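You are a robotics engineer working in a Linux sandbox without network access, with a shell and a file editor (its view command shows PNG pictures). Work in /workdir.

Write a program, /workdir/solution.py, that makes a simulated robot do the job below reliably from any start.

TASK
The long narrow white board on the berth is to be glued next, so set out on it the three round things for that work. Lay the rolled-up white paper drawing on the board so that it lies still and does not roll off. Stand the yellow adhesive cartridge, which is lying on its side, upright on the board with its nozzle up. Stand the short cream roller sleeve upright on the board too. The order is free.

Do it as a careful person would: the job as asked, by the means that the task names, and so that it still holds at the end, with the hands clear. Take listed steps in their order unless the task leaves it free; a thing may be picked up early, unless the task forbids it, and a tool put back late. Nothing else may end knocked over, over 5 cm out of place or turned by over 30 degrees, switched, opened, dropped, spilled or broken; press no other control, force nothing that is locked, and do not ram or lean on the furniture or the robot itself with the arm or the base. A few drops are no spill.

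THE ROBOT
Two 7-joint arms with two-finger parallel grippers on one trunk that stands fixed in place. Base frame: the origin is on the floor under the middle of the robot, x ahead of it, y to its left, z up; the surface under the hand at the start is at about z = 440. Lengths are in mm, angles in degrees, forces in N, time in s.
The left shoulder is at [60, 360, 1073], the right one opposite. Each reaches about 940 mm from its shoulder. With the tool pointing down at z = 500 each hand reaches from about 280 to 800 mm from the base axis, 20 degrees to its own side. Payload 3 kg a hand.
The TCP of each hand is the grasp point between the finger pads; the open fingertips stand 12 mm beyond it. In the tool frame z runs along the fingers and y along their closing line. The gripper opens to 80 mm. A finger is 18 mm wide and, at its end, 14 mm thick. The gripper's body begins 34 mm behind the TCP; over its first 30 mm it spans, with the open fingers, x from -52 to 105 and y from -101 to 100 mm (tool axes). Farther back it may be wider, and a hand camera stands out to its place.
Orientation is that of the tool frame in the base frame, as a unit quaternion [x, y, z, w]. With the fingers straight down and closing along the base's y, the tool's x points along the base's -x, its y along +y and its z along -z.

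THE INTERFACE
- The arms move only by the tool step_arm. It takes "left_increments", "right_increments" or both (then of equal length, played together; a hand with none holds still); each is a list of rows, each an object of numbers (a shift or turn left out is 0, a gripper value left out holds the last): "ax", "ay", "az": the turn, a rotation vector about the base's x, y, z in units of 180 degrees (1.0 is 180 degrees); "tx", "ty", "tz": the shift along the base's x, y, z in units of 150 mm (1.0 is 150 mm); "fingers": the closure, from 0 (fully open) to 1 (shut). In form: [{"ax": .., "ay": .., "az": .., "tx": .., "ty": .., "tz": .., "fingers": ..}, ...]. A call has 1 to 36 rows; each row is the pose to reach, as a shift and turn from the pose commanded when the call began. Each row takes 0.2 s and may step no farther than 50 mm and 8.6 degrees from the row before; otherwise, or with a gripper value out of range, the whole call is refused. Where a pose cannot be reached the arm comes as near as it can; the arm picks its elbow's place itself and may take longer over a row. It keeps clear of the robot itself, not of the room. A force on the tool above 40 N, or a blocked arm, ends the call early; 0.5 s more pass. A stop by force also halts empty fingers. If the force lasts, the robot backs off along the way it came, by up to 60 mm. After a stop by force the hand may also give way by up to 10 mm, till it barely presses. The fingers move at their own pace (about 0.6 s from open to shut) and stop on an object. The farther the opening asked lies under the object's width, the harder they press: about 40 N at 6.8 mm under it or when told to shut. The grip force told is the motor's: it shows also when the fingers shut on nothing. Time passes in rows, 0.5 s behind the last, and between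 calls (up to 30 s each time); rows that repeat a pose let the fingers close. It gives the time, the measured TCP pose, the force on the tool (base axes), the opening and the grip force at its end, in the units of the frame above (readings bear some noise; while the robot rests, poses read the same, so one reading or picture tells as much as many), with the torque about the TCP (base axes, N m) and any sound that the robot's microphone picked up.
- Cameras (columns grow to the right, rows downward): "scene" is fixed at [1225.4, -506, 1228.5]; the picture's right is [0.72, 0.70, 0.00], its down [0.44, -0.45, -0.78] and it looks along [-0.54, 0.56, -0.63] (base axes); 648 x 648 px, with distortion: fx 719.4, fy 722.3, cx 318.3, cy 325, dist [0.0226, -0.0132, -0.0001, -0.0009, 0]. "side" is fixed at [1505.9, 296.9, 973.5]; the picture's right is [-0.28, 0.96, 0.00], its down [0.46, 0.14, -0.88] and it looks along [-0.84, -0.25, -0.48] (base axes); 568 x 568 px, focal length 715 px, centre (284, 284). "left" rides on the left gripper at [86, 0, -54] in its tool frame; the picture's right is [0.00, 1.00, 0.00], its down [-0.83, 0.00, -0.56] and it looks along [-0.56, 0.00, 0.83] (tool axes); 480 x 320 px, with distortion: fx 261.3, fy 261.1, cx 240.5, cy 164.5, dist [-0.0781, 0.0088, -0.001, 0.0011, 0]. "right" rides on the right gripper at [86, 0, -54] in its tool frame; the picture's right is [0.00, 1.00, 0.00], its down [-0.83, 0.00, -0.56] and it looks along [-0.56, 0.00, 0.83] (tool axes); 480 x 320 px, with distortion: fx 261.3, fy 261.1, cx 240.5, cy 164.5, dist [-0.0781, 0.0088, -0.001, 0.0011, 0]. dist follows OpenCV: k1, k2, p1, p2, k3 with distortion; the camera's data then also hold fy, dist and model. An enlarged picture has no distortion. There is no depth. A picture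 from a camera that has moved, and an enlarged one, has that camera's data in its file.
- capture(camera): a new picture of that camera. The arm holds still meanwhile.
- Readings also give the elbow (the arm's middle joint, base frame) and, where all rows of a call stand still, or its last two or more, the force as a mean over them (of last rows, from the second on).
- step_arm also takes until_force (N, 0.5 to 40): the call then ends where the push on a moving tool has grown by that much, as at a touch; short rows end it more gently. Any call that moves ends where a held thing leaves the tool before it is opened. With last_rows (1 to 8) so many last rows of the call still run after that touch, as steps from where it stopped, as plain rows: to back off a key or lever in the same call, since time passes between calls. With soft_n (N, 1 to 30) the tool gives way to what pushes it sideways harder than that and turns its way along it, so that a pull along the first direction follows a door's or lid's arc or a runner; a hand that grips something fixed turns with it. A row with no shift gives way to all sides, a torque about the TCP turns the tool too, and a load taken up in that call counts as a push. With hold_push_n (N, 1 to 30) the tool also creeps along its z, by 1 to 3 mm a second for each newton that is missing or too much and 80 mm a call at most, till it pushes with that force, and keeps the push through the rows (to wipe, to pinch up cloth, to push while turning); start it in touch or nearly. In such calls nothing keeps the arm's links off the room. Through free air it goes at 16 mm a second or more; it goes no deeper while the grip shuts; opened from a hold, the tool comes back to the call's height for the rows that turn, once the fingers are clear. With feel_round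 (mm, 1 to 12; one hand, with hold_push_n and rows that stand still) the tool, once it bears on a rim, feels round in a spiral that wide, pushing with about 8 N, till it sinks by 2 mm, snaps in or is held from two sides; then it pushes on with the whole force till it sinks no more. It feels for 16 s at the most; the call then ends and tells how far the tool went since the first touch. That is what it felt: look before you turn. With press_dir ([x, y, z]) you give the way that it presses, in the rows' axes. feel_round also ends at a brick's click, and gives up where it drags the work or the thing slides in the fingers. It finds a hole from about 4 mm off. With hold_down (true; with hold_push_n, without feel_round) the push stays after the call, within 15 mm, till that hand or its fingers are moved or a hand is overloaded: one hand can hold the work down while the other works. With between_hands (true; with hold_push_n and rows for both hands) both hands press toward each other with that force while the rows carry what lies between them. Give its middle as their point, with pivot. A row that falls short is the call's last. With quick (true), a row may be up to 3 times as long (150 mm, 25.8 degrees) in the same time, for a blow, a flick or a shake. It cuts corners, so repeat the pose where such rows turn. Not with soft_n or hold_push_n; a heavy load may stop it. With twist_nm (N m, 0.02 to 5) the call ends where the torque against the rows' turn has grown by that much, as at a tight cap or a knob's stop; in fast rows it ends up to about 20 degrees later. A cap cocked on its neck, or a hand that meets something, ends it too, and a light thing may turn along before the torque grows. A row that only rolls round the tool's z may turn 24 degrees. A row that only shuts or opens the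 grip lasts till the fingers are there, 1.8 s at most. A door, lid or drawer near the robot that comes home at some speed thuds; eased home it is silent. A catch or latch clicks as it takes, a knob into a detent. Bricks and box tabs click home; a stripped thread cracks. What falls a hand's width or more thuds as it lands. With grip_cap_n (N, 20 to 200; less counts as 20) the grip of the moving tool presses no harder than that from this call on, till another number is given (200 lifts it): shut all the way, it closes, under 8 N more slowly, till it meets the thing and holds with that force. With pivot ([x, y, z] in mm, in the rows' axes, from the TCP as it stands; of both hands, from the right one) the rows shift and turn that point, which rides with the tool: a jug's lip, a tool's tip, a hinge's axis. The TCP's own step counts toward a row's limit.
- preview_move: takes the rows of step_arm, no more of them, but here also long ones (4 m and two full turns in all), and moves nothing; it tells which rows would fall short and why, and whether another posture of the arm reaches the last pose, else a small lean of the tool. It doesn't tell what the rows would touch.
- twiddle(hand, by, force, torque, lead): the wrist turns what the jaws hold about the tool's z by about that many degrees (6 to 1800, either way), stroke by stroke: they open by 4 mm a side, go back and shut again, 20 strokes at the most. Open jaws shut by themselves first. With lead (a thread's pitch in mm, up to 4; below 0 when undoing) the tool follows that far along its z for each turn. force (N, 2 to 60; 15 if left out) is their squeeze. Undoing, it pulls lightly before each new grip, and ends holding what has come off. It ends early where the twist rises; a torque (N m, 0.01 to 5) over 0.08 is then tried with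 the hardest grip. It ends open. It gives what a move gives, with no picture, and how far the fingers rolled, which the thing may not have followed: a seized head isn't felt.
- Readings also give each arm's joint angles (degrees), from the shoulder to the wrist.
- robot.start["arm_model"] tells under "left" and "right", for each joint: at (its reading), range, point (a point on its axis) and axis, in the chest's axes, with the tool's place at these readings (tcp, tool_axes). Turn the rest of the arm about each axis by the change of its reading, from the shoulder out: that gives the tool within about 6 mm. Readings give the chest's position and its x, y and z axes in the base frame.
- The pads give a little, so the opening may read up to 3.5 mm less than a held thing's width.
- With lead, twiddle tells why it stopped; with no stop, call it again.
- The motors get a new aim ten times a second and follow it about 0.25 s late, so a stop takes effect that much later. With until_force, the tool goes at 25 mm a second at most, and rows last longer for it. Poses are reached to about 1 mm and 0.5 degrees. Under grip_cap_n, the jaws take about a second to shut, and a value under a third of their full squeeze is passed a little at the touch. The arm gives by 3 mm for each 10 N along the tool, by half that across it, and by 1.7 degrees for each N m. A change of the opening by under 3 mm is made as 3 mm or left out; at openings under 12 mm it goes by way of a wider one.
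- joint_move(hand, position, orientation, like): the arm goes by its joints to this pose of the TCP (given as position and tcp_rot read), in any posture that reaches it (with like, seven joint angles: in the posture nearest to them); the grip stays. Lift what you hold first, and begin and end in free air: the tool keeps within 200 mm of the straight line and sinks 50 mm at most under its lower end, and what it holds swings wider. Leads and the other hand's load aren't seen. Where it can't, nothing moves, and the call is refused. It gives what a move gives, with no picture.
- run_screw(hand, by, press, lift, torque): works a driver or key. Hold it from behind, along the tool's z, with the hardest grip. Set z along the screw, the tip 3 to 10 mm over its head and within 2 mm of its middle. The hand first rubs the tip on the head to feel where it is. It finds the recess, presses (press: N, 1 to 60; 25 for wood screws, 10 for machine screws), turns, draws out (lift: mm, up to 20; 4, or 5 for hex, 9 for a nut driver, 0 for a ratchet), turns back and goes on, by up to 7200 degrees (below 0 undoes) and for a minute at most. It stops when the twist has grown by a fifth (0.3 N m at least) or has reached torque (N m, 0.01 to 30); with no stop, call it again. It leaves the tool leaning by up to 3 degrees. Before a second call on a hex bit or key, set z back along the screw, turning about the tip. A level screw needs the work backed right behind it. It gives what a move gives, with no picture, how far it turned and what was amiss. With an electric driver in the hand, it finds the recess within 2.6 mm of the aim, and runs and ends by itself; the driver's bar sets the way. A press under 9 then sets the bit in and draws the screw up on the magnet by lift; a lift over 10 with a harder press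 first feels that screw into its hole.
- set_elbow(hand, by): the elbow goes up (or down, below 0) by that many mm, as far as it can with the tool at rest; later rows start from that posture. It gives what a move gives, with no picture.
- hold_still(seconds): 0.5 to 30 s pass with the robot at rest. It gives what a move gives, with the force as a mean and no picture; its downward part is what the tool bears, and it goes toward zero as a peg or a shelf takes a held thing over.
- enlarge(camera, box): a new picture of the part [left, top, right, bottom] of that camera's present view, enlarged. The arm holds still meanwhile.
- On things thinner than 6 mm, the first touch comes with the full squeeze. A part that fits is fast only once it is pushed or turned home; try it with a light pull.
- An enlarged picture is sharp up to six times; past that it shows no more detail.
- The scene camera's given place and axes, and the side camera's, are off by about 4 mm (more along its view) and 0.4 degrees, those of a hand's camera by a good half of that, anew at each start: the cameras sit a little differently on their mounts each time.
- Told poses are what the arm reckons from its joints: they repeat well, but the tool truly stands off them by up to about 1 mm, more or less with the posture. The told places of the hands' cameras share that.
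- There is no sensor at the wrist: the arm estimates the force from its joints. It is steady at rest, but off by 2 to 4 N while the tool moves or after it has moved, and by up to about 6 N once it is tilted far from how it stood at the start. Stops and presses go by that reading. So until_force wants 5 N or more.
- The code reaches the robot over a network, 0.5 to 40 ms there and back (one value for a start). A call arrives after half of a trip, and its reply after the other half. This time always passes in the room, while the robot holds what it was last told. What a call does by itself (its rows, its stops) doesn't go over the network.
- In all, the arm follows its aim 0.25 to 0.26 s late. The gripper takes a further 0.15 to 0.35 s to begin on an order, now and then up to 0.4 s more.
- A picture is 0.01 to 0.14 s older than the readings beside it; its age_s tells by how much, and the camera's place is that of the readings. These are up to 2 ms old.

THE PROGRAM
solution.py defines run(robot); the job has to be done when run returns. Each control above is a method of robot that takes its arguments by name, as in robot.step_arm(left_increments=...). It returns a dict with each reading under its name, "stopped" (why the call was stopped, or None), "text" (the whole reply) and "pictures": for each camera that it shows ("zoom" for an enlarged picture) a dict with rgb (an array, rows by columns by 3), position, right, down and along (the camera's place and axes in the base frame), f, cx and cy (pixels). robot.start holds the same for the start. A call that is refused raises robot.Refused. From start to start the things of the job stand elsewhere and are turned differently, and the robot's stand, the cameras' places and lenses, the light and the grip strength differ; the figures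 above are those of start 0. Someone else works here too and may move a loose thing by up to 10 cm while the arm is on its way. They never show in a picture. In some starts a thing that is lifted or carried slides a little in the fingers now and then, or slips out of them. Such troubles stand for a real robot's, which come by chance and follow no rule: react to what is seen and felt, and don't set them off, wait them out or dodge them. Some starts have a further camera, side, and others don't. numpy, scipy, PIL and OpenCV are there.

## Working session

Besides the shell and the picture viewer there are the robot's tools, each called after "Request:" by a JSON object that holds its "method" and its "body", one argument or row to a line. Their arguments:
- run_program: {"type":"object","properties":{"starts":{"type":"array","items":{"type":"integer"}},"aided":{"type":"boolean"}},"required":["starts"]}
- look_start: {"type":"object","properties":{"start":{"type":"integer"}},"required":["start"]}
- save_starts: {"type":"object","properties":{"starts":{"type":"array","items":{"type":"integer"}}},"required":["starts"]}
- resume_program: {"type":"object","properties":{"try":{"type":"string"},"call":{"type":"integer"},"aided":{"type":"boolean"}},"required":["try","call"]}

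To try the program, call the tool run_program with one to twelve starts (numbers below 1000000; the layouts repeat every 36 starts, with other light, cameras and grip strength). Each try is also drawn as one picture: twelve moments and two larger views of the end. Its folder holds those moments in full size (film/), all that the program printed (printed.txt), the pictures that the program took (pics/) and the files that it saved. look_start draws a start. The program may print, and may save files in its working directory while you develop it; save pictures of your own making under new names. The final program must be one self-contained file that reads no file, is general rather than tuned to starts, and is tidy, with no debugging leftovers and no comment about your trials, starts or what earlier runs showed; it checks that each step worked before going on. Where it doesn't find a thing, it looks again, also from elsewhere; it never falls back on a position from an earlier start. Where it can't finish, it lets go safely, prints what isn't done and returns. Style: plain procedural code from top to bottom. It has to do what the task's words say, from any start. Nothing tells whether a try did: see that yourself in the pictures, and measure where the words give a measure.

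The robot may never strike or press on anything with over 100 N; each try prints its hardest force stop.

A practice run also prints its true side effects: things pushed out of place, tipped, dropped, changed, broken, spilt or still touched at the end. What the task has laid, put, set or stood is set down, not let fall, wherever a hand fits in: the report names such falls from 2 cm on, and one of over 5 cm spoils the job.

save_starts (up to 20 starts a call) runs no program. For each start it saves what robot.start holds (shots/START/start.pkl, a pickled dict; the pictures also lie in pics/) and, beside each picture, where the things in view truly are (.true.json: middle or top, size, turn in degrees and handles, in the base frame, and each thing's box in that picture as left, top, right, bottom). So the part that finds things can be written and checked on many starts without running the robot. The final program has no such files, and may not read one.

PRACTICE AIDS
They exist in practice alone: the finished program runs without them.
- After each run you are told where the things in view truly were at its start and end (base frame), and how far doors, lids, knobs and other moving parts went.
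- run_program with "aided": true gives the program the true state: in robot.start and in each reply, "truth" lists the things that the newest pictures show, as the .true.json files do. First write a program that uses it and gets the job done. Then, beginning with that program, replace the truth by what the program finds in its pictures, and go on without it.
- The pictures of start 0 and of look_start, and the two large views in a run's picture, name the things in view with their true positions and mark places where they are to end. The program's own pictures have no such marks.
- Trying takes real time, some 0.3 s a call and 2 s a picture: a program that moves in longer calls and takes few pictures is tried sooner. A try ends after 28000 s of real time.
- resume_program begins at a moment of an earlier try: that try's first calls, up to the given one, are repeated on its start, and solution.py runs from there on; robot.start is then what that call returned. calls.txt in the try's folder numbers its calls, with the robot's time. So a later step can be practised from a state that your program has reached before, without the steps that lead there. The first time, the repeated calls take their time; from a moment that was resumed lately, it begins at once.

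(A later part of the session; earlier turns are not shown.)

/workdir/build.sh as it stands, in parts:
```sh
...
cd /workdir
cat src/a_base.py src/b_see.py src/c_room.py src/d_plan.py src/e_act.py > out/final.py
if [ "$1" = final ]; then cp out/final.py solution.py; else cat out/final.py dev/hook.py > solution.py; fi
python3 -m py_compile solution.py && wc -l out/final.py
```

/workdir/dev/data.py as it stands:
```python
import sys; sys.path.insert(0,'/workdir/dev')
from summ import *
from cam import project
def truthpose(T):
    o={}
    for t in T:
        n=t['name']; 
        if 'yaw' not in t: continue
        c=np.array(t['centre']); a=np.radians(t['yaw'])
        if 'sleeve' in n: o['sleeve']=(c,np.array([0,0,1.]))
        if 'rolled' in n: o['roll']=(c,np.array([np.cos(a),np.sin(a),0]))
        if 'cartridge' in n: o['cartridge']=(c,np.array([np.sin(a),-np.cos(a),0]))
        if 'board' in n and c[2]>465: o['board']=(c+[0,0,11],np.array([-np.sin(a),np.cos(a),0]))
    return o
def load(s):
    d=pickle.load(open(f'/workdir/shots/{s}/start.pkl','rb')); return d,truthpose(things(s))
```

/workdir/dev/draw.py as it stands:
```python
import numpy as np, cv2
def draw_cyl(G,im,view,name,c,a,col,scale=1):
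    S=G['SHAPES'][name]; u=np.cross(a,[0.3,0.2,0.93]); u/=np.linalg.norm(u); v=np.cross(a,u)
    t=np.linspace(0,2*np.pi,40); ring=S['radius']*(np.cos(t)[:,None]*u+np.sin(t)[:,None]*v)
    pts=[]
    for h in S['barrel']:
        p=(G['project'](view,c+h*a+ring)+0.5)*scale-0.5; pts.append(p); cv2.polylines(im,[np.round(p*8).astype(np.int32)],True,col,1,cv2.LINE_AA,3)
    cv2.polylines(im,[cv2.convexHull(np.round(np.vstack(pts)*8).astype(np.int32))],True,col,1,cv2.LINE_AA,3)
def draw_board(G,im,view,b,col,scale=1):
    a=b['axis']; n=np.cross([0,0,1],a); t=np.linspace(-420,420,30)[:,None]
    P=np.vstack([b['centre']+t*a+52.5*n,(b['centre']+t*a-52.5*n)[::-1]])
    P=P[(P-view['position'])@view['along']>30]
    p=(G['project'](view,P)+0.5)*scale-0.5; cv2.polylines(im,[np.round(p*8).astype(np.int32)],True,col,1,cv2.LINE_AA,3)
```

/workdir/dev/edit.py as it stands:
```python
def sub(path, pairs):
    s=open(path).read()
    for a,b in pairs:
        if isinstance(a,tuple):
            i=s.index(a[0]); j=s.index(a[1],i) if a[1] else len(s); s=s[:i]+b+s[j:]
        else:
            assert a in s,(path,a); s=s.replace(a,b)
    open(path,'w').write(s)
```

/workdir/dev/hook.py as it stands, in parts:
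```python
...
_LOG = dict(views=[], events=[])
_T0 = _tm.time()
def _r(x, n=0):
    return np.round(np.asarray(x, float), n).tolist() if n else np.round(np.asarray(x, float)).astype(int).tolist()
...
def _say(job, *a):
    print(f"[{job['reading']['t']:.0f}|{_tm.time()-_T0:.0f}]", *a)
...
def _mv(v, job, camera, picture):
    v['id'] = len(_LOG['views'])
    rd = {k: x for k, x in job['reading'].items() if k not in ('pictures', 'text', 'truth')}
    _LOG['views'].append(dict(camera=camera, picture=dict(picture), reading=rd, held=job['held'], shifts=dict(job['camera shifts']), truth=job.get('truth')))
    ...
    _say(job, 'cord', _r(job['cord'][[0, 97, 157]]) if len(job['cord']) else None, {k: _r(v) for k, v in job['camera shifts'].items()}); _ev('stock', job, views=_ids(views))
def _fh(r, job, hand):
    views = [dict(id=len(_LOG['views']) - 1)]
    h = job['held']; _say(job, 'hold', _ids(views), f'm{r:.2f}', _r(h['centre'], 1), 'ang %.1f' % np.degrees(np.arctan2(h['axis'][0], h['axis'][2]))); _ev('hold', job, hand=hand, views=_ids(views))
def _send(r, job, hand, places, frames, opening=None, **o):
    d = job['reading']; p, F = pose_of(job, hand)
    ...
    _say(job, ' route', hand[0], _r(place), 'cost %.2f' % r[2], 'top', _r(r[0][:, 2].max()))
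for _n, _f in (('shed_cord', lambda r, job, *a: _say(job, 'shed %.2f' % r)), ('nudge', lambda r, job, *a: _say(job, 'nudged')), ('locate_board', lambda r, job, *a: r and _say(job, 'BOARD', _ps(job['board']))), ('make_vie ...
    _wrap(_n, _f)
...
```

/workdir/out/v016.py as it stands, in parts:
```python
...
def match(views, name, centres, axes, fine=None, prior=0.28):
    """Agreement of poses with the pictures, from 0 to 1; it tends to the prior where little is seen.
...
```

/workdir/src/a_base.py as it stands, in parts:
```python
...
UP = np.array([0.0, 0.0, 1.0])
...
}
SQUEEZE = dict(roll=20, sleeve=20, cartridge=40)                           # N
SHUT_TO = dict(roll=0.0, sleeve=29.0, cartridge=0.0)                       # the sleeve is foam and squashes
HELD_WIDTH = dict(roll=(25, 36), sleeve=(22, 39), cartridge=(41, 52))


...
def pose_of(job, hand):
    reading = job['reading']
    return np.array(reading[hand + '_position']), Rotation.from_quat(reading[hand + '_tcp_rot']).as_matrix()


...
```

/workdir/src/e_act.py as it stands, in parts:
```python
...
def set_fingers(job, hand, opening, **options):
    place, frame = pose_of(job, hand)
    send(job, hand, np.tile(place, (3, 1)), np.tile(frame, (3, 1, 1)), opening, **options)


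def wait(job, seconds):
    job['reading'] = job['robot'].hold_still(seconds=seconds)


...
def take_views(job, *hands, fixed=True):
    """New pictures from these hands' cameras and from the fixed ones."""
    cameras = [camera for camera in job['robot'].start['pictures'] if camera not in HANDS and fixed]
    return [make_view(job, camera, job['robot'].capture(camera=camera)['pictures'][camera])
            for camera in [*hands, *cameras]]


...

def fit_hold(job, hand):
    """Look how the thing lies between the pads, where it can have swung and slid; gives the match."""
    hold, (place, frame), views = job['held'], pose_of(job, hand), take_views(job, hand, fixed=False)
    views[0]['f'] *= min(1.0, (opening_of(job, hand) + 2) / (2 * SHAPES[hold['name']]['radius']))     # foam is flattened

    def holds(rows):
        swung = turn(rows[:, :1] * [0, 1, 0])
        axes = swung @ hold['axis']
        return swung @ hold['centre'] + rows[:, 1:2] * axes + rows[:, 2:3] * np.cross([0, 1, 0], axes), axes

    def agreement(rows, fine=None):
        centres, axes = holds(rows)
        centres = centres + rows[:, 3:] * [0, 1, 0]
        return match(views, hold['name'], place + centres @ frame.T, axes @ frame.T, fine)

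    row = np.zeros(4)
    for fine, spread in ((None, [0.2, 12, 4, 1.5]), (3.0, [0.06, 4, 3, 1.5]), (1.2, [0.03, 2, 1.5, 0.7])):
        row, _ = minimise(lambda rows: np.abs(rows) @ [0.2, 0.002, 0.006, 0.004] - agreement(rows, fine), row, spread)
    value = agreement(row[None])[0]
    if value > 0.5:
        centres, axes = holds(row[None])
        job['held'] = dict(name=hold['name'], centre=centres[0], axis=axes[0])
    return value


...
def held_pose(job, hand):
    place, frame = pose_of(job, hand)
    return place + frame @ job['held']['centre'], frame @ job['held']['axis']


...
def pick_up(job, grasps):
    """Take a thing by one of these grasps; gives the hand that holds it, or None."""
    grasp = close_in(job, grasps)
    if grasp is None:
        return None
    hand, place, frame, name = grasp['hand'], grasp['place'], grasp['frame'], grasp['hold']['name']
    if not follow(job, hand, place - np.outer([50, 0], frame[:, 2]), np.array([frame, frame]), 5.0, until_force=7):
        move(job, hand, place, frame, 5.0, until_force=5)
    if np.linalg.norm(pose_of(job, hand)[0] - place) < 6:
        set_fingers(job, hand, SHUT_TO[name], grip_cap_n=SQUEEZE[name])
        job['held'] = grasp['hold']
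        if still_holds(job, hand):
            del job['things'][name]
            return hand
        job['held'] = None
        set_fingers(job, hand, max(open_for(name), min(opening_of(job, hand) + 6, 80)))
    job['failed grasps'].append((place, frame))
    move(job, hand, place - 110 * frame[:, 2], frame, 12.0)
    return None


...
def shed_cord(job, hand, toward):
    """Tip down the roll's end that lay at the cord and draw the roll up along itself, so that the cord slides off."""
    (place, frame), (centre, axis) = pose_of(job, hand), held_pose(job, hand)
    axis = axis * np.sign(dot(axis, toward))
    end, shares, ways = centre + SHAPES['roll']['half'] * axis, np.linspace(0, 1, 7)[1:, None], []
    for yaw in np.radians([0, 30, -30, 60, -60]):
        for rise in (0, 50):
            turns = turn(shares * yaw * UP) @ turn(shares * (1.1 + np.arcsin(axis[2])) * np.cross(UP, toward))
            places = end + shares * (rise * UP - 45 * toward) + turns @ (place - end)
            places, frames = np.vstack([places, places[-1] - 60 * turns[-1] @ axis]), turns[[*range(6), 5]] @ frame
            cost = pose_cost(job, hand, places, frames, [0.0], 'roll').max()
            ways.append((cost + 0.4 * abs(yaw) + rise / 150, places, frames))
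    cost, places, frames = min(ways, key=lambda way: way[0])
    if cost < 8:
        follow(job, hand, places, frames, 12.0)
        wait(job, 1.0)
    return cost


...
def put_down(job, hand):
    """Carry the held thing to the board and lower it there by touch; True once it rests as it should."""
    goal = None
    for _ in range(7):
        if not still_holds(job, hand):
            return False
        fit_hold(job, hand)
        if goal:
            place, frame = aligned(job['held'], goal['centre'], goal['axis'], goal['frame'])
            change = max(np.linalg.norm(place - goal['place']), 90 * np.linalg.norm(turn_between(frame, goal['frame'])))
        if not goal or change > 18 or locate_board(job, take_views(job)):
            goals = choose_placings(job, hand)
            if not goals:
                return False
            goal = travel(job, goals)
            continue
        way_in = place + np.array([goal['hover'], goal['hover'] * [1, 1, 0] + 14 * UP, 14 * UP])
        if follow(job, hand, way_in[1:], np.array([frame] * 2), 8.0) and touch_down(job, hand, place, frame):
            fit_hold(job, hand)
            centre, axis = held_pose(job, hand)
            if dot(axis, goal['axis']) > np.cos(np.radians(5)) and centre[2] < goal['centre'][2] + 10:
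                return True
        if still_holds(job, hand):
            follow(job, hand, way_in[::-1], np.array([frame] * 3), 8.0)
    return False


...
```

```bash
cd /workdir && sed -n 1,367p src/b_see.py
```

```text
# ---------------------------------------------------------------- pictures

def project(view, points):
    """Pixels of points; those behind or far beside the camera fall outside the picture."""
    axes = np.array([view['right'], view['down'], view['along']], np.float32)
    local = (points - view['position']).astype(np.float32) @ axes.T
    depth = np.maximum(local[..., 2], 1e-3)
    x, y = np.clip(local[..., 0] / depth, -9, 9), np.clip(local[..., 1] / depth, -9, 9)
    r = np.minimum(x * x + y * y, 2.0)
    k1, k2, p1, p2, k3 = (float(k) for k in view['dist'])
    gain = 1 + r * (k1 + r * (k2 + r * k3))
    return np.stack([view['f'] * (x * gain + 2 * p1 * x * y + p2 * (r + 2 * x * x)) + view['cx'],
                     view['fy'] * (y * gain + 2 * p2 * x * y + p1 * (r + 2 * y * y)) + view['cy']],
                    axis=-1).astype(np.float32)


def cast(view, pixels, height):
    """Where the rays through pixels meet a level plane (very far off if they miss it)."""
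    matrix = np.array([[view['f'], 0, view['cx']], [0, view['fy'], view['cy']], [0, 0, 1]])
    flat = cv2.undistortPoints(np.array(pixels, float).reshape(-1, 1, 2), matrix, view['dist'])[:, 0]
    rays = view['along'] + flat[:, :1] * view['right'] + flat[:, 1:] * view['down']
    return view['position'] + rays * ((height - view['position'][2]) / np.minimum(rays[:, 2:], -1e-3))


def sample(view, points, image=None):
    """Values of a picture's maps at points, with the channels first."""
    image = view['maps'] if image is None else image
    pixels = project(view, points).reshape(-1, 2)
    padded = np.vstack([pixels, np.zeros((-len(pixels) % 1024, 2), np.float32)]).reshape(-1, 1024, 2)
    values = cv2.remap(image, padded, None, cv2.INTER_LINEAR).reshape(padded.size // 2, -1)[:len(pixels)]
    return np.ascontiguousarray(values.T).reshape(-1, *points.shape[:-1])


def pixel_size(view, point):
    return max(dot(point - view['position'], view['along']), 40.0) / view['f']


def blank_balls(view, mask, centres, radii):
    for centre, radius, pixel in zip(centres, radii, project(view, centres)):
        depth = dot(centre - view['position'], view['along'])
        if depth > radius and np.linalg.norm(centre - view['position']) < 2 * depth:
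            cv2.circle(mask, (int(pixel[0]), int(pixel[1])), int(1.15 * radius * view['f'] / depth) + 2, 0, -1)


def robot_free(job, view):
    """1 where the picture is not covered by the robot."""
    free = np.ones(view['rgb'].shape[:2], np.uint8)
    for hand in HANDS:
        if hand != view['camera']:
            blank_balls(view, free, *whole_arm_balls(job, hand))
            continue
        place, frame = pose_of(job, hand)
        for side in (-1, 1):
            corners = np.array([(x, side * (opening_of(job, hand) / 2 + y), z) for x in (-11, 11) for y, z in
                                ((-2, 13), (17, 13), (-2, -12), (28, -22), (3, -36), (34, -36))])
            cv2.fillConvexPoly(free, cv2.convexHull(project(view, place + corners @ frame.T).astype(np.int32)), 0)
    return free


def make_view(job, camera, picture):
    """A picture with four maps: red over green, green over blue, lightness (all against the berth) and free."""
    view = {key: np.array(picture[key], float) for key in ('position', 'right', 'down', 'along')}
    view.update(camera=camera, rgb=picture['rgb'], f=float(picture['f']), fy=float(picture.get('fy', picture['f'])),
                cx=float(picture['cx']), cy=float(picture['cy']), slack=6.0 if camera in HANDS else 12.0,
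                dist=np.zeros(5) if picture.get('dist') is None else np.array(picture['dist'], float))
    view['position'] += job['camera shifts'].get(camera, 0.0)
    rgb = view['rgb'].astype(np.float32)
    soft = np.log(cv2.GaussianBlur(rgb, (0, 0), 0.9) + 6)
    light = np.log(cv2.GaussianBlur(rgb.mean(axis=2), (0, 0), 0.6) + 6)
    maps = np.dstack([soft[..., 0] - soft[..., 1], soft[..., 1] - soft[..., 2], light, robot_free(job, view)])
    plain = (np.abs(maps[..., :2]).max(axis=2) < 0.2) & (light > np.log(80)) & (maps[..., 3] > 0)
    maps[..., :2] *= 1 + 1.2 * ramp(np.exp(light) - 6, 185, 245)[..., None]        # bright colours come out paler
    burnt = ramp(rgb.min(axis=2), 240, 254)
    neutral = np.median(maps[plain & (burnt == 0)], axis=0) if (plain & (burnt == 0)).sum() > 500 else [0, 0, 5.1]
    maps[..., :2] -= (1 - burnt[..., None]) * neutral[:2]
    maps[..., 2] -= neutral[2]
    view['maps'] = maps.astype(np.float32)
    return view


def is_yellow(s):
    return ramp(s[1], 0.3, 0.6) * ramp(s[1] - s[0], 0.1, 0.35)


def is_red(s):
    return ramp(s[0], 0.3, 0.55) * ramp(s[0] - s[1], -0.1, 0.15)


def is_cream(s):
    return ramp(s[1], 0.05, 0.13) * ramp(s[1] - s[0], 0.02, 0.08) * ramp(s[1], 0.45, 0.33) * ramp(s[2], -1.8, -1.3)


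def is_white(s):
    return ramp(np.hypot(s[0] + 0.02, s[1] + 0.01), 0.13, 0.05) * ramp(s[2], -1.5, -0.9)


def is_blue(s):
    return ramp(s[0], -0.25, -0.45) * ramp(s[1], -0.1, -0.25) * ramp(s[2], -1.9, -1.4)


def is_brown(s):
    return ramp(s[0], 0.06, 0.15) * ramp(s[1], 0.01, 0.08) * ramp(s[0], 0.5, 0.35) * ramp(s[1], 0.45, 0.3)


def contrast(inner, outer):
    step = np.sqrt(((inner[0] + inner[1] - outer[0] - outer[1]) / 0.1) ** 2 + ((inner[2] - outer[2]) / 0.12) ** 2)
    return step ** 2 / (1 + step ** 2)


# ---------------------------------------------------------------- how well a shape fits the pictures

def across_edge(view, points, tangents, centres, reach):
    """Samples inside and outside a convex outline, at mixed distances so that the fit peaks smoothly."""
    out = unit(np.cross(tangents, points - view['position']))
    mixed = reach * np.sqrt(0.1 + 0.9 * (np.arange(points.shape[1]) * 0.382 % 1))
    out *= (np.sign(dot(out, points - centres[:, None])) * mixed)[..., None]
    inner, outer = sample(view, points - out), sample(view, points + out)
    return inner, outer, inner[3] * outer[3]


def cylinder_clues(view, name, centres, axes, reach):
    """For many poses of a thing: a list of (share, agreement from 0 to 1, seen from 0 to 1)."""
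    shape = SHAPES[name]
    radius, (low, high) = shape['radius'], shape['barrel']
    height = dot(view['position'] - centres, axes)[:, None]
    beside = view['position'] - centres - height * axes
    facing, axis = unit(beside)[:, None], axes[:, None]
    sideways = np.cross(axis, facing)
    graze = np.arccos(np.minimum(radius / np.linalg.norm(beside, axis=1, keepdims=True), 0.99))

    def radial(angle):
        return np.cos(angle)[..., None] * facing + np.sin(angle)[..., None] * sideways

    def skin(along, angle):
        along, angle = np.broadcast_arrays(along, angle)
        return centres[:, None] + along[..., None] * axis + radius * radial(angle)

    def flanks(stations):
        angles = graze * np.repeat([-1, 1], len(stations))
        return across_edge(view, skin(np.tile(stations, 2), angles), axis, centres, reach)

    stations = np.linspace(low + 6, high - 6, 16)
    sides = flanks(stations)
    fan, ends_at = np.tile(np.linspace(-0.75, 0.75, 8), 2), np.repeat([low, high], 8)
    faces_us = (height - ends_at) * np.sign(ends_at) > 0
    angles = np.where(faces_us, np.pi + fan * (np.pi - graze), fan * graze)
    ends = across_edge(view, skin(ends_at, angles), radial(angles + np.pi / 2), centres, reach)
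    body = sample(view, skin(np.repeat(stations[::3], 3), graze * np.tile([-0.5, 0.0, 0.5], 6)))
    around = graze * np.array([-0.55, -0.2, 0.2, 0.55])

    if name == 'sleeve':
        end = centres[:, None] + np.sign(height)[..., None] * high * axis
        bore = sample(view, end + np.linspace(-0.6, 0.6, 7)[:, None] * radius * sideways)
        shows = ramp((np.abs(height) - high) / np.linalg.norm(beside, axis=1, keepdims=True), 0.2, 0.5)
        hole = ramp(bore[2].max(axis=1) - bore[2][:, 1:-1].min(axis=1), 0.15, 0.6)[:, None]
        clues = [(share, ramp(is_cream(inner) - is_cream(outer), 0.0, 0.7), seen)
                 for share, (inner, outer, seen) in ((0.4, sides), (0.3, ends))]
        return clues + [(0.15, is_cream(body), body[3]), (0.15, hole, shows * bore[3].min(axis=1, keepdims=True))]
    if name == 'cartridge':
        def side_on(along):                      # the glossy barrel pales where it is seen along its length
            return ramp(np.arctan2(np.linalg.norm(beside, axis=1, keepdims=True), np.abs(height - along)), 0.45, 0.8)

        clues = [(share, np.maximum(is_yellow(inner), is_red(inner)) * (1 - is_yellow(outer)), seen * shows)
                 for share, (inner, outer, seen), shows in ((0.45, sides, side_on(np.tile(stations, 2))),
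                                                            (0.1, ends, side_on(ends_at)),
                                                            (0.9, ends, faces_us * (1 - side_on(ends_at))))]
        clues.append((0.2, np.maximum(is_yellow(body), is_red(body)), body[3] * side_on(np.repeat(stations[::3], 3))))
        for share, edge, way in ((0.2, shape['band'][0], 1), (0.05, shape['band'][1], -1)):
            steps = way * min(reach, 9) * np.array([0.5, 1.0, 0.35, 0.75])
            red, yellow = sample(view, skin(edge + steps, around)), sample(view, skin(edge - steps, around))
            clues.append((share, is_red(red) * is_yellow(yellow), red[3] * yellow[3] * side_on(edge)))
        return clues
    beyond = flanks(np.array([low - 32, low - 24, low - 16, high + 16, high + 24, high + 32]))
    clues = [(0.45, is_white(sides[0]) * contrast(*sides[:2]), sides[2]), (0.1, contrast(*ends[:2]), ends[2]),
             (0.1, 1 - contrast(*beyond[:2]), beyond[2]), (0.08, is_white(body), body[3])]
    shifts = np.r_[-reach - 6, reach + 6, np.arange(-(reach // 4), reach // 4 + 1) * 3]
    band = np.stack([sample(view, skin(shape['band'] + shift, around)) for shift in shifts], axis=1)
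    warmth = band[0] + band[1]
    stripe = ramp(warmth[2:].max(axis=0) - warmth[:2].max(axis=0), 0.03, 0.22)
    return clues + [(0.27, stripe * is_white(band[:, 0]) * is_white(band[:, 1]), band[3].min(axis=0))]


def board_clues(view, centres, axes, reach):
    """The same for poses of the board: a white top with edges all round and brown sawn sides."""
    along, across = axes[:, None], np.cross(UP, axes)[:, None]
    clues = []
    for share, tangent, normal, length, width, count in ((0.33, along, across, BOARD_LENGTH, BOARD_WIDTH, 20),
                                                         (0.07, across, along, BOARD_WIDTH, BOARD_LENGTH, 4)):
        stations = ((np.arange(count) + 0.5) / count - 0.5)[:, None] * length
        for out in (normal, -normal):
            edge = centres[:, None] + stations * tangent + out * width / 2
            inner, outer, seen = across_edge(view, edge, tangent, centres, reach)
            shows = ramp(dot(unit(view['position'] - edge), out), 0.05, 0.2)
            side = sample(view, edge - UP * BOARD_THICKNESS / 2)
            agreement = contrast(inner, outer) * (1 - shows * (1 - 0.5 * is_brown(side) - 0.5 * is_brown(outer)))
            clues.append((share, is_white(inner) * agreement, seen))
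    top = sample(view, centres[:, None] + np.linspace(-0.45, 0.45, 15)[:, None] * BOARD_LENGTH * along)
    return clues + [(0.2, is_white(top) * ramp(top[2], -1.3, -0.3), top[3])]


def match(views, name, centres, axes, fine=None, prior=0.28):
    """Agreement of poses with the pictures, from 0 to 1; it tends to the prior where little is seen.

    Edges may be off by each camera's slack, or by about as many mm as fine says.
    """
    total, weight = np.zeros((2, len(centres)))
    for view in views:
        size = pixel_size(view, centres.mean(axis=0))
        reach = max(2.5 * size, fine) if fine else view['slack']
        clues = (board_clues(view, centres, axes, reach) if name == 'board'
                 else cylinder_clues(view, name, centres, axes, reach))
        trust = 1.0 if view['camera'] in HANDS else 0.6
        for share, agreement, seen in clues:
            total += trust * share * (agreement * seen).mean(axis=1)
            weight += trust * share * seen.mean(axis=1)
    return (total + 0.18 * prior) / (weight + 0.18)


# ---------------------------------------------------------------- finding the board and the things

SURE = 0.56                                      # a match above this is taken as a sighting


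def in_workspace(points):
    return (points[:, 0] > 0) & (np.hypot(points[:, 0], points[:, 1]) < 1150)


def on_board(board, points):
    """Points along and across the board, from its middle."""
    offset = points - board['centre']
    return dot(offset, board['axis']), dot(offset, np.cross(UP, board['axis']))


def support_height(board, points):
    along, across = on_board(board, points)
    return np.where((np.abs(along) < BOARD_LENGTH / 2) & (np.abs(across) < BOARD_WIDTH / 2), BOARD_Z, BERTH_Z)


def poses_from(job, name, standing, rows):
    """Poses at rest for rows of x, y, yaw and pitch; the board's axis points away from the robot."""
    centres = np.c_[rows[:, :2], np.full(len(rows), BOARD_Z)]
    if name == 'board':
        axes = direction(rows[:, 2])
        return centres, axes * np.where(dot(axes, centres) < 0, -1, 1)[:, None]
    shape = SHAPES[name]
    if standing:
        centres[:, 2] = support_height(job['board'], centres) + shape['half']
        return centres, np.tile(UP, (len(rows), 1))
    axes = direction(rows[:, 2], rows[:, 3])
    offsets = np.linspace(*shape['barrel'], 15)[:, None] * axes[:, None]
    ground = support_height(job['board'], centres[:, None] + offsets)
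    centres[:, 2] = (ground - offsets[..., 2]).max(axis=1) + shape['radius'] * np.cos(rows[:, 3])
    return centres, axes


def resting_pose(job, name, standing, row):
    centres, axes = poses_from(job, name, standing, row[None])
    return dict(name=name, standing=standing, row=row, centre=centres[0], axis=axes[0], lost=False)


def refine(job, views, name, standing, row, fine=None):
    """The best pose at rest near a guess."""
    def cost(rows):
        slant = 0.25 * np.abs(rows[:, 3]) if name == 'roll' else 0.6 * np.abs(rows[:, 3])
        return slant - match(views, name, *poses_from(job, name, standing, rows), fine)

    spread = np.array([12, 12, 0.02, 0] if name == 'board' else [8, 8, 0, 0] if standing else [8, 8, 0.1, 0.06])
    row, _ = minimise(cost, row, spread * (0.35 if fine else 1.0), rounds=8 if fine else 6, count=100)
    pose = resting_pose(job, name, standing, row)
    return dict(pose, match=match(views, name, pose['centre'][None], pose['axis'][None])[0])


def board_guesses(view):
    """Rows for the board beside each long border between white and brown."""
    maps = np.moveaxis(view['maps'], 2, 0)
    brown = (is_brown(maps) > 0.5).astype(np.uint8)
    border = (cv2.dilate(brown, np.ones((3, 3))) > brown) & (maps[3] > 0) & (maps[2] > -0.8)
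    lines = cv2.HoughLinesP(border.astype(np.uint8), 1, np.pi / 360, 35, minLineLength=60, maxLineGap=12)
    rows = []
    for line in [] if lines is None else lines[:40]:
        ends = cast(view, line.reshape(2, 2), BOARD_Z)
        if in_workspace(ends).any():
            axis = unit(ends[1] - ends[0])
            away = np.cross(UP, axis) * np.sign(dot(np.cross(UP, axis), ends[0] - view['position']))
            rows += [np.r_[(ends.mean(axis=0) + away * BOARD_WIDTH / 2 + axis * slide)[:2],
                           np.arctan2(axis[1], axis[0]), 0.0] for slide in range(-300, 301, 100)]
    return [(False, row) for row in rows if in_workspace(row[None])[0]]


def thing_guesses(view, name):
    """Rows for a thing, lying and standing, at each patch of its colour (the roll: of its rubber band)."""
    maps, shape = np.moveaxis(view['maps'], 2, 0), SHAPES[name]
    middle = cast(view, [view['cx'], view['cy']], BERTH_Z)[0]
    size = min(pixel_size(view, middle), 2.5)
    if name == 'roll':
        warmth, box = maps[0] + maps[1], np.ones((int(14 / size) | 1,) * 2)
        around = cv2.morphologyEx(warmth, cv2.MORPH_OPEN, box)
        mask = (warmth - around > 0.1) & (np.abs(around + 0.04) < 0.1) & (maps[2] > -1.4) & (maps[0] > 0.04)
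        limits = (25, 700)
    else:
        colour = is_yellow(maps) if name == 'cartridge' else is_cream(maps)
        mask = cv2.morphologyEx((colour > 0.5).astype(np.uint8), cv2.MORPH_OPEN, np.ones((int(8 / size) | 1,) * 2)) > 0
        limits = (600, 40000) if name == 'cartridge' else (200, 12000)
    _, _, stats, middles = cv2.connectedComponentsWithStats((mask & (maps[3] > 0)).astype(np.uint8))
    guesses = []
    for index in 1 + np.argsort(-stats[1:, 4])[:40]:
        for ground in (BERTH_Z, BOARD_Z):
            spot = cast(view, middles[index], ground + shape['radius'] * (1.7 if name == 'roll' else 1.0))
            if not (in_workspace(spot)[0] and limits[0] < stats[index, 4] * pixel_size(view, spot[0]) ** 2 < limits[1]):
                continue
            slides = dict(roll=[-22], sleeve=[0], cartridge=[-20, 25, 65])[name]
            guesses += [(False, np.r_[(spot[0] + slide * direction(yaw))[:2], yaw, 0.0])
                        for yaw in np.radians(np.arange(0, 360, 10)) for slide in slides]
            if shape['stands']:
                guesses += [(True, np.r_[cast(view, middles[index], ground + share * shape['half'])[0, :2], 0.0, 0.0])
                            for share in (0.5, 0.75, 1.0, 1.25, 1.5)]
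    return guesses


def slide_board(views, board):
    """The board's row, slid along itself until sharp cross edges lie at its ends and none between them."""
    step, half = 4.0, int(BOARD_LENGTH / 8)
    stations = np.arange(-2 * half, 2 * half + 1) * step
    lanes = np.linspace(-0.35, 0.35, 5)[:, None, None] * BOARD_WIDTH * np.cross(UP, board['axis'])
    points = board['centre'] + stations[:, None] * board['axis'] + lanes
    value = np.zeros(2 * half + 1)
    for view in views:
        ahead, behind = sample(view, points + step * board['axis']), sample(view, points - step * board['axis'])
        edge = np.sort(contrast(ahead, behind) * ahead[3] * behind[3], axis=0)[1] ** 2
        ends = ndimage.gaussian_filter1d(ndimage.maximum_filter1d(edge, 3), view['slack'] / 8)
        inside = np.convolve(edge, np.ones(2 * half - 9), 'same')[half:-half]
        value += ends[:2 * half + 1] + ends[2 * half:] - 0.2 * inside
    return board['row'] + np.r_[stations[half + np.argmax(value)] * board['axis'][:2], 0, 0]


def search(job, views, name):
    """The likely poses of the board or of a thing anywhere in these pictures."""
    guesses = [guess for view in views
               for guess in (board_guesses(view) if name == 'board' else thing_guesses(view, name))]
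    found = []
    for standing in (False, True):
        rows = np.array([row for stands, row in guesses if stands == standing]).reshape(-1, 4)
        if len(rows):
            values = match(views, name, *poses_from(job, name, standing, rows))
            for _ in range(2 if standing else 4):
                best = rows[np.argmax(values)]
                if values.max() > 0.2:
                    pose = refine(job, views, name, standing, best)
                    found.append(refine(job, views, name, False, slide_board(views, pose), 3.0)
                                 if name == 'board' else pose)
                alike = (np.linalg.norm(rows[:, :2] - best[:2], axis=1) < 30) & (np.cos(rows[:, 2] - best[2]) > 0.9)
                values[alike] = -1
    return found


def camera_shift(job, view):
    """By how much a fixed camera must sit aside, for its picture to agree with what is known."""
    across = np.array([view['right'], view['down']])

    def cost(rows):
        values = [match([view], pose['name'], pose['centre'] - rows @ across, np.tile(pose['axis'], (len(rows), 1)), 5.0)
                  for pose in [job['board'], *job['things'].values()]]
        return 0.004 * np.linalg.norm(rows, axis=1) - sum(values)

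    return minimise(cost, [0, 0], [12, 12], rounds=6)[0] @ across
```

```bash
cd /workdir && cat dev/lg.py | head -60; python3 dev/lg.py 016_start40:22,23,24,30 011_start0:21 011_start13:21
```

```text
import sys,pickle,glob,json,time,re; sys.path.insert(0,'/workdir/dev')
import os; os.chdir('/workdir')
exec(''.join(open(f).read() for f in sorted(glob.glob('/workdir/src/*.py'))))
import draw
from data import load,S as SHOTS
def getrun(r):
    p=sorted(glob.glob(f'/workdir/runs/{r}*' if '_' in str(r) else f'/workdir/runs/*_start{r}'))[-1]
    if '_' in str(r) and os.path.isdir(f'/workdir/runs/{r}'): p=f'/workdir/runs/{r}'
    L=pickle.load(open(p+'/log.pkl','rb')); L['path']=p; L['s']=int(re.findall(r'start(\d+)',p)[0])
    L['arms']={h:read_arm(L['start'],h) for h in HANDS}; return L
def getview(L,i):
    v=L['views'][i]; pic=dict(v['picture']); pic['rgb']=cv2.imdecode(pic['rgb'],1)
    w=make_view(dict(reading=v['reading'],arms=L['arms'],held=v['held'],**{'camera shifts':v.get('shifts',{})}),v['camera'],pic); w['id']=i; return w
def getjob(L,e,i=None):
    i=e['views'][0] if i is None else i
    b=e['board']; b=b and dict(b,axis=b['axis']*np.sign(b['axis']@b['centre']))
    return dict(reading=L['views'][i]['reading'],arms=L['arms'],board=b,things=dict(e['things']),held=e['held'],prospects={})
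def truth(L): return load(L['s']%36)[1]
def overlay(L,i,e,job=None):
    v=getview(L,i); im=v['rgb'].copy(); G=globals()
    if e.get('board'): draw.draw_board(G,im,v,e['board'],(0,200,255))
    for p in e['things'].values(): draw.draw_cyl(G,im,v,p['name'],p['centre'],p['axis'],(255,0,0))
    if e.get('held') and e.get('hand'):
        p,F=pose_of(dict(reading=L['views'][i]['reading']),e['hand']); h=e['held']; draw.draw_cyl(G,im,v,h['name'],p+F@h['centre'],F@h['axis'],(0,255,0))
    if e.get('cord') is not None and len(e['cord']):
        for p in project(v,e['cord'][::4]): cv2.circle(im,(int(p[0]),int(p[1])),1,(255,0,255),-1)
    cv2.putText(im,f"{L['s']}:{i} {e['kind']}",(5,20),0,0.6,(255,0,0),2)
    return im
def sheet(ims,name='out/a.png',cols=3,w=480,h=320):
    out=[]
    for im in ims:
        k=min(w/im.shape[1],h/im.shape[0]); r=cv2.resize(im,None,fx=k,fy=k,interpolation=cv2.INTER_AREA); c=np.zeros((h,w,3),np.uint8); c[:r.shape[0],:r.shape[1]]=r[:h,:w]; out.append(c)
    while len(out)%cols: out.append(out[0]*0)
    cv2.imwrite(name,np.vstack([np.hstack(out[i:i+cols]) for i in range(0,len(out),cols)])[...,::-1])
if __name__=='__main__':
    ims=[]
    for arg in sys.argv[1:]:
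        r,ids=arg.split(':'); L=getrun(r)
        for i in map(int,ids.split(',')):
            es=[e for e in L['events'] if i in e['views']]
            ims.append(overlay(L,i,es[-1] if es else dict(kind='',things={})))
    sheet(ims)
```

View /workdir/out/a.png

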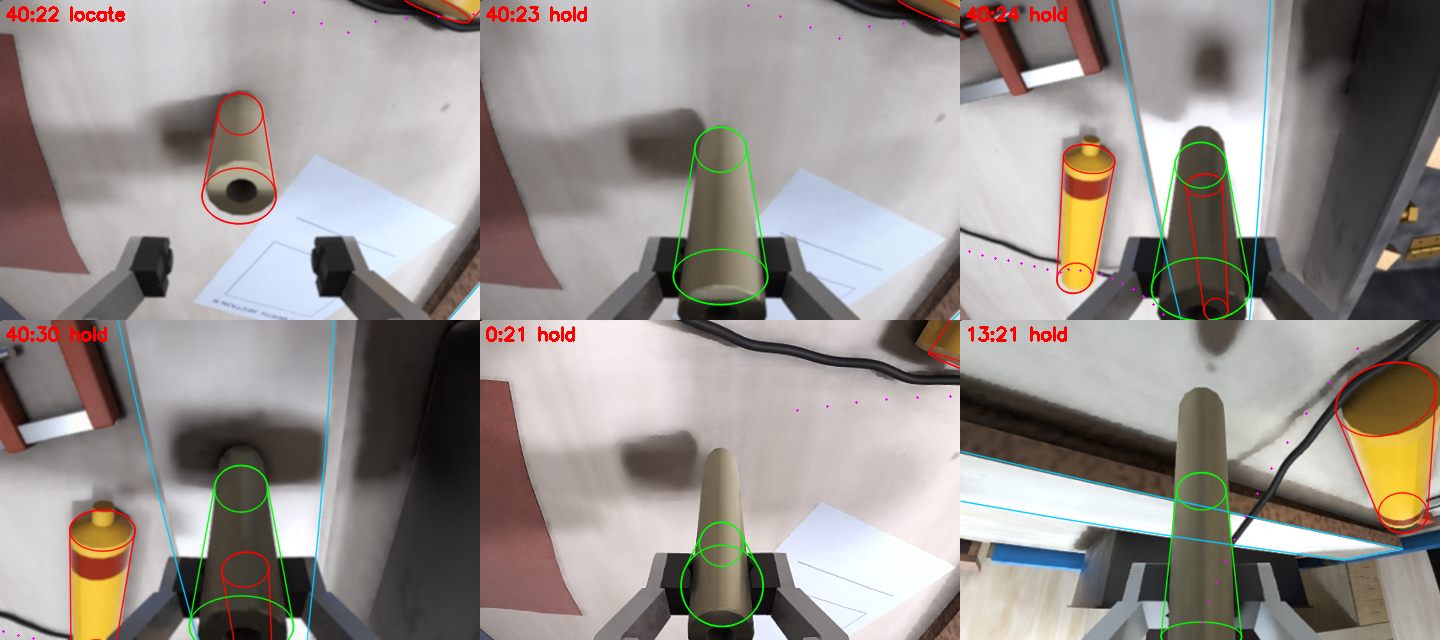

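```bash
cd /workdir && for r in $(ls runs | grep -E '^(009|010|011|016)'); do echo "== $r"; grep -E 'hold \[|grasps|in.hand' runs/$r/printed.txt | sed -E 's/\|[0-9]+\]/]/; s/(grasps [a-z]+) \[\(([^]]*\]).*/\1 \2/' | awk '/grasps/{p=($0 !~ /sleeve/)} p' | cut -c1-70 | tr '\n' ';' | cut -c1-700; echo; done
```

```text
== 009_start0

== 009_start11

== 009_start13

== 009_start14

== 009_start17

== 009_start32

== 009_start34

== 009_start43

== 009_start7

== 009_start9

== 010_start0

== 010_start13

== 010_start17

== 010_start43

== 011_start0
[24] grasps roll 'r', 0.67, [-60, 0, 2];[66] hold [12] m0.53 [-59.5, 0.0, 6.5] ang 89.8;[71] hold [13] m0.40 [-59.5, 0.0, 6.5] ang 89.8;[76] hold [14] m0.54 [-64.9, 0.0, -1.5] ang 88.2;[226] grasps cartridge 'l', 0.65, [-10, 0, 2];[248] hold [47] m0.76 [-13.8, 0.0, -2.2] ang 84.8;[255] hold [48] m0.63 [-11.9, 0.0, -1.4] ang 86.5;[259] hold [49] m0.57 [-12.2, 0.0, -0.9] ang 86.8;

== 011_start13
[21] grasps roll 'l', 1.58, [40, 0, 2];[58] hold [12] m0.69 [41.7, 0.0, 0.1] ang 90.9;[70] hold [13] m0.64 [41.6, 0.0, 1.0] ang 89.6;[74] hold [14] m0.68 [41.6, 0.0, 1.1] ang 89.5;[180] grasps cartridge 'l', 0.59, [-10, 0, 2];[199] hold [41] m0.75 [-10.7, 0.0, 1.0] ang 90.1;[205] hold [42] m0.62 [-10.9, 0.0, 0.4] ang 89.4;[209] hold [43] m0.59 [-10.5, 0.0, 0.4] ang 89.8;

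== 011_start17
[26] grasps roll 'r', 1.06, [-40, 0, 2];[68] hold [12] m0.56 [-40.7, 0.0, 8.4] ang -90.4;[80] grasps roll 'l', 0.9, [-40, 0, 2];[107] hold [19] m0.57 [-36.0, 0.0, 4.7] ang -88.1;[110] hold [20] m0.62 [-35.8, 0.0, 5.6] ang -87.1;[115] hold [21] m0.59 [-35.9, 0.0, 5.4] ang -87.1;[195] grasps roll 'l', 0.9, [-40, 0, 2];[207] grasps roll 'l', 0.92, [-40, 0, 2];[217] grasps roll 'l', 0.92, [-40, 0, 2];[227] grasps roll 'l', 0.98, [-40, 0, 2];[236] grasps roll 'l', 1.12, [-40, 0, 2];[243] grasps roll 'l', 3.04, [20, 0, 2];[267] grasps cartridge 'l', 0.67, [-10, 0, 2];[294] hold [64] m0.76 [-8.9, 0.0, -0.1] ang 90.0;[305] hold [65] m0.59 [-9.0, 0.0, -0.5] ang 90.2;[309] hold [66] m0.59 [-8.5, 0.0, 

== 011_start43
[27] grasps roll 'r', 1.97, [-40, 0, 2];[63] hold [12] m0.54 [-45.3, 0.0, 5.0] ang 90.1;[70] hold [13] m0.51 [-53.2, 0.0, 11.8] ang 90.3;[75] hold [14] m0.57 [-52.9, 0.0, 12.3] ang 91.0;[238] grasps cartridge 'r', 0.52, [-10, 0, 2];[259] hold [49] m0.60 [-12.5, 0.0, 8.0] ang 56.8;[259] hold [50] m0.61 [-12.7, 0.0, 7.8] ang 56.8;[259] hold [51] m0.62 [-13.9, 0.0, 8.4] ang 52.9;[259] hold [52] m0.61 [-17.0, 0.0, 16.2] ang 56.3;[259] hold [53] m0.64 [-17.3, 0.0, 19.9] ang 60.3;[259] hold [54] m0.65 [-13.4, 0.0, 19.4] ang 66.2;[309] grasps cartridge 'r', 0.69, [-10, 0, 2];[326] hold [63] m0.75 [-15.4, 0.0, -0.1] ang 82.3;[332] hold [64] m0.65 [-23.2, 0.0, 1.7] ang 84.5;[337] hold [65] m0.63 [-23

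== 016_start40
[28] grasps roll 'r', 0.77, [-20, 0, 2];[78] hold [12] m0.53 [-19.8, 0.0, 0.5] ang 88.0;[88] hold [13] m0.51 [-32.6, 0.0, 5.7] ang 97.5;[94] hold [16] m0.57 [-31.3, 0.0, 6.1] ang 95.9;[156] grasps cartridge 'r', 3.56, [-5, 0, 2];[174] hold [37] m0.70 [-8.8, 0.0, 0.9] ang 84.1;[186] hold [38] m0.65 [-9.8, 0.0, -0.3] ang 83.4;[192] hold [41] m0.67 [-12.8, 0.0, -0.3] ang 80.7;

== 016_start45
[29] grasps roll 'r', 6.94, [-79, 0, 16];[97] grasps roll 'r', 5.18, [-39, 0, 9];[139] grasps roll 'r', 3.86, [-80, 0, 2];[159] hold [24] m0.45 [-80.0, 0.0, 2.0] ang -90.0;[171] hold [25] m0.47 [-80.0, 0.0, 2.0] ang -90.0;[178] hold [28] m0.44 [-80.0, 0.0, 2.0] ang -90.0;[232] grasps cartridge 'r', 1.09, [-5, 0, 2];[250] hold [45] m0.75 [-10.2, 0.0, 0.7] ang 86.1;[258] hold [46] m0.62 [-8.9, 0.0, -0.3] ang 87.6;[263] hold [49] m0.60 [-9.2, 0.0, -0.6] ang 87.2;

== 016_start53
[28] grasps roll 'r', 0.55, [-40, 0, 2];[78] hold [12] m0.53 [-36.2, 0.0, 2.9] ang -88.3;[85] hold [13] m0.55 [-35.8, 0.0, 2.8] ang -88.7;[91] hold [16] m0.56 [-36.5, 0.0, 3.1] ang -88.7;[145] grasps cartridge 'r', 1.17, [10, 0, 2];[171] hold [30] m0.74 [9.9, 0.0, 1.8] ang 89.9;[183] hold [31] m0.74 [9.7, 0.0, 1.9] ang 91.5;[188] hold [34] m0.73 [10.4, 0.0, 1.8] ang 91.5;

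== 016_start54
[29] grasps roll 'r', 0.57, [-40, 0, 2];[79] hold [12] m0.50 [-37.3, 0.0, 0.7] ang -91.9;[90] hold [13] m0.48 [-37.3, 0.0, 0.7] ang -91.9;[96] hold [16] m0.49 [-37.3, 0.0, 0.7] ang -91.9;[195] grasps cartridge 'r', 1.38, [3, 0, 2];[212] hold [46] m0.73 [2.2, 0.0, 1.0] ang 91.1;[224] hold [47] m0.75 [-1.0, 0.0, 3.9] ang 90.6;[229] hold [50] m0.74 [-1.2, 0.0, 4.2] ang 90.8;
```

```bash
cd /workdir && cat > /tmp/e1.py <<'EOF'
import sys; sys.path.insert(0,'/workdir/dev')
from edit import sub
sub('src/a_base.py',[
("""SQUEEZE = dict(roll=20, sleeve=20, cartridge=40)                           # N
SHUT_TO = dict(roll=0.0, sleeve=29.0, cartridge=0.0)                       # the sleeve is foam and squashes
HELD_WIDTH = dict(roll=(25, 36), sleeve=(22, 39), cartridge=(41, 52))
""","""SQUEEZE = dict(roll=20, sleeve=20, cartridge=40)                           # N
HELD_WIDTH = dict(roll=(25, 36), sleeve=(12, 39), cartridge=(41, 52))      # the sleeve is foam and flattens
HOLD_DOUBT = dict(roll=12.0, sleeve=22.0, cartridge=12.0)                  # how far off a held thing may hang
""")])
sub('src/e_act.py',[
(("def fit_hold(job, hand):","    def holds(rows):"),
'''def fit_hold(job, hand):
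    """Look how the thing lies between the pads, where it can have swung and slid."""
    if job['held']['name'] == 'sleeve':          # flattened, it no longer looks like its shape
        return
    hold, (place, frame), views = job['held'], pose_of(job, hand), take_views(job, hand, fixed=False)

'''),
("""    value = agreement(row[None])[0]
    if value > 0.5:
        centres, axes = holds(row[None])
        job['held'] = dict(name=hold['name'], centre=centres[0], axis=axes[0])
    return value
""","""    if agreement(row[None])[0] > 0.5:
        centres, axes = holds(row[None])
        job['held'] = dict(name=hold['name'], centre=centres[0], axis=axes[0])
"""),
("set_fingers(job, hand, SHUT_TO[name], grip_cap_n=SQUEEZE[name])","set_fingers(job, hand, 0.0, grip_cap_n=SQUEEZE[name])"),
("""        wait(job, 1.0)
    return cost
""","""        wait(job, 1.0)
"""),
("""    goal = None
    for _ in range(7):
""","""    goal, doubt = None, HOLD_DOUBT[job['held']['name']]
    for _ in range(7):
"""),
("""        way_in = place + np.array([goal['hover'], goal['hover'] * [1, 1, 0] + 14 * UP, 14 * UP])
""","""        way_in = place + np.array([goal['hover'], goal['hover'] * [1, 1, 0] + (doubt + 2) * UP, (doubt + 2) * UP])
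"""),
("centre[2] < goal['centre'][2] + 10:","centre[2] < goal['centre'][2] + doubt:"),
])
sub('dev/hook.py',[
("""def _fh(r, job, hand):
""","""def _fh(r, job, hand):
    if job['held']['name'] == 'sleeve': return
    _c, _a = held_pose(job, hand); r = match([_LAST[0]], job['held']['name'], _c[None], _a[None])[0]
"""),
("    v['id'] = len(_LOG['views'])\n","    v['id'] = len(_LOG['views']); _LAST[:] = [v]\n"),
("_T0 = _tm.time()\n","_T0 = _tm.time(); _LAST = []\n"),
("_say(job, 'shed %.2f' % r)","_say(job, 'shed')"),
])
EOF
python3 /tmp/e1.py && ./build.sh && cat dev/mockall.sh && sed -n 1,200p dev/mock.py | grep -n "SHUT\|width\|fit_hold" 
```

```text
1449 out/final.py
#!/bin/bash
cd /workdir; m=$1; shift
a=(); b=(); i=0; for s in "$@"; do if ((i++%2)); then b+=($s); else a+=($s); fi; done
python3 dev/mock.py $m ${a[@]} > out/m1.txt 2>&1 & python3 dev/mock.py $m ${b[@]} > out/m2.txt 2>&1; wait; cat out/m1.txt out/m2.txt | sort -n
20:            if 'fingers' in row: r[hand+'_gripper_width']=max(80*(1-row['fingers']),2*SHAPES[s.thing]['radius']-2 if s.thing else 0)
48:    G['take_views']=lambda *a,**k:[]; G['locate']=lambda job,name,views:job['things'].get(name); G['fit_hold']=lambda *a:1; G['locate_board']=lambda *a:False
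```

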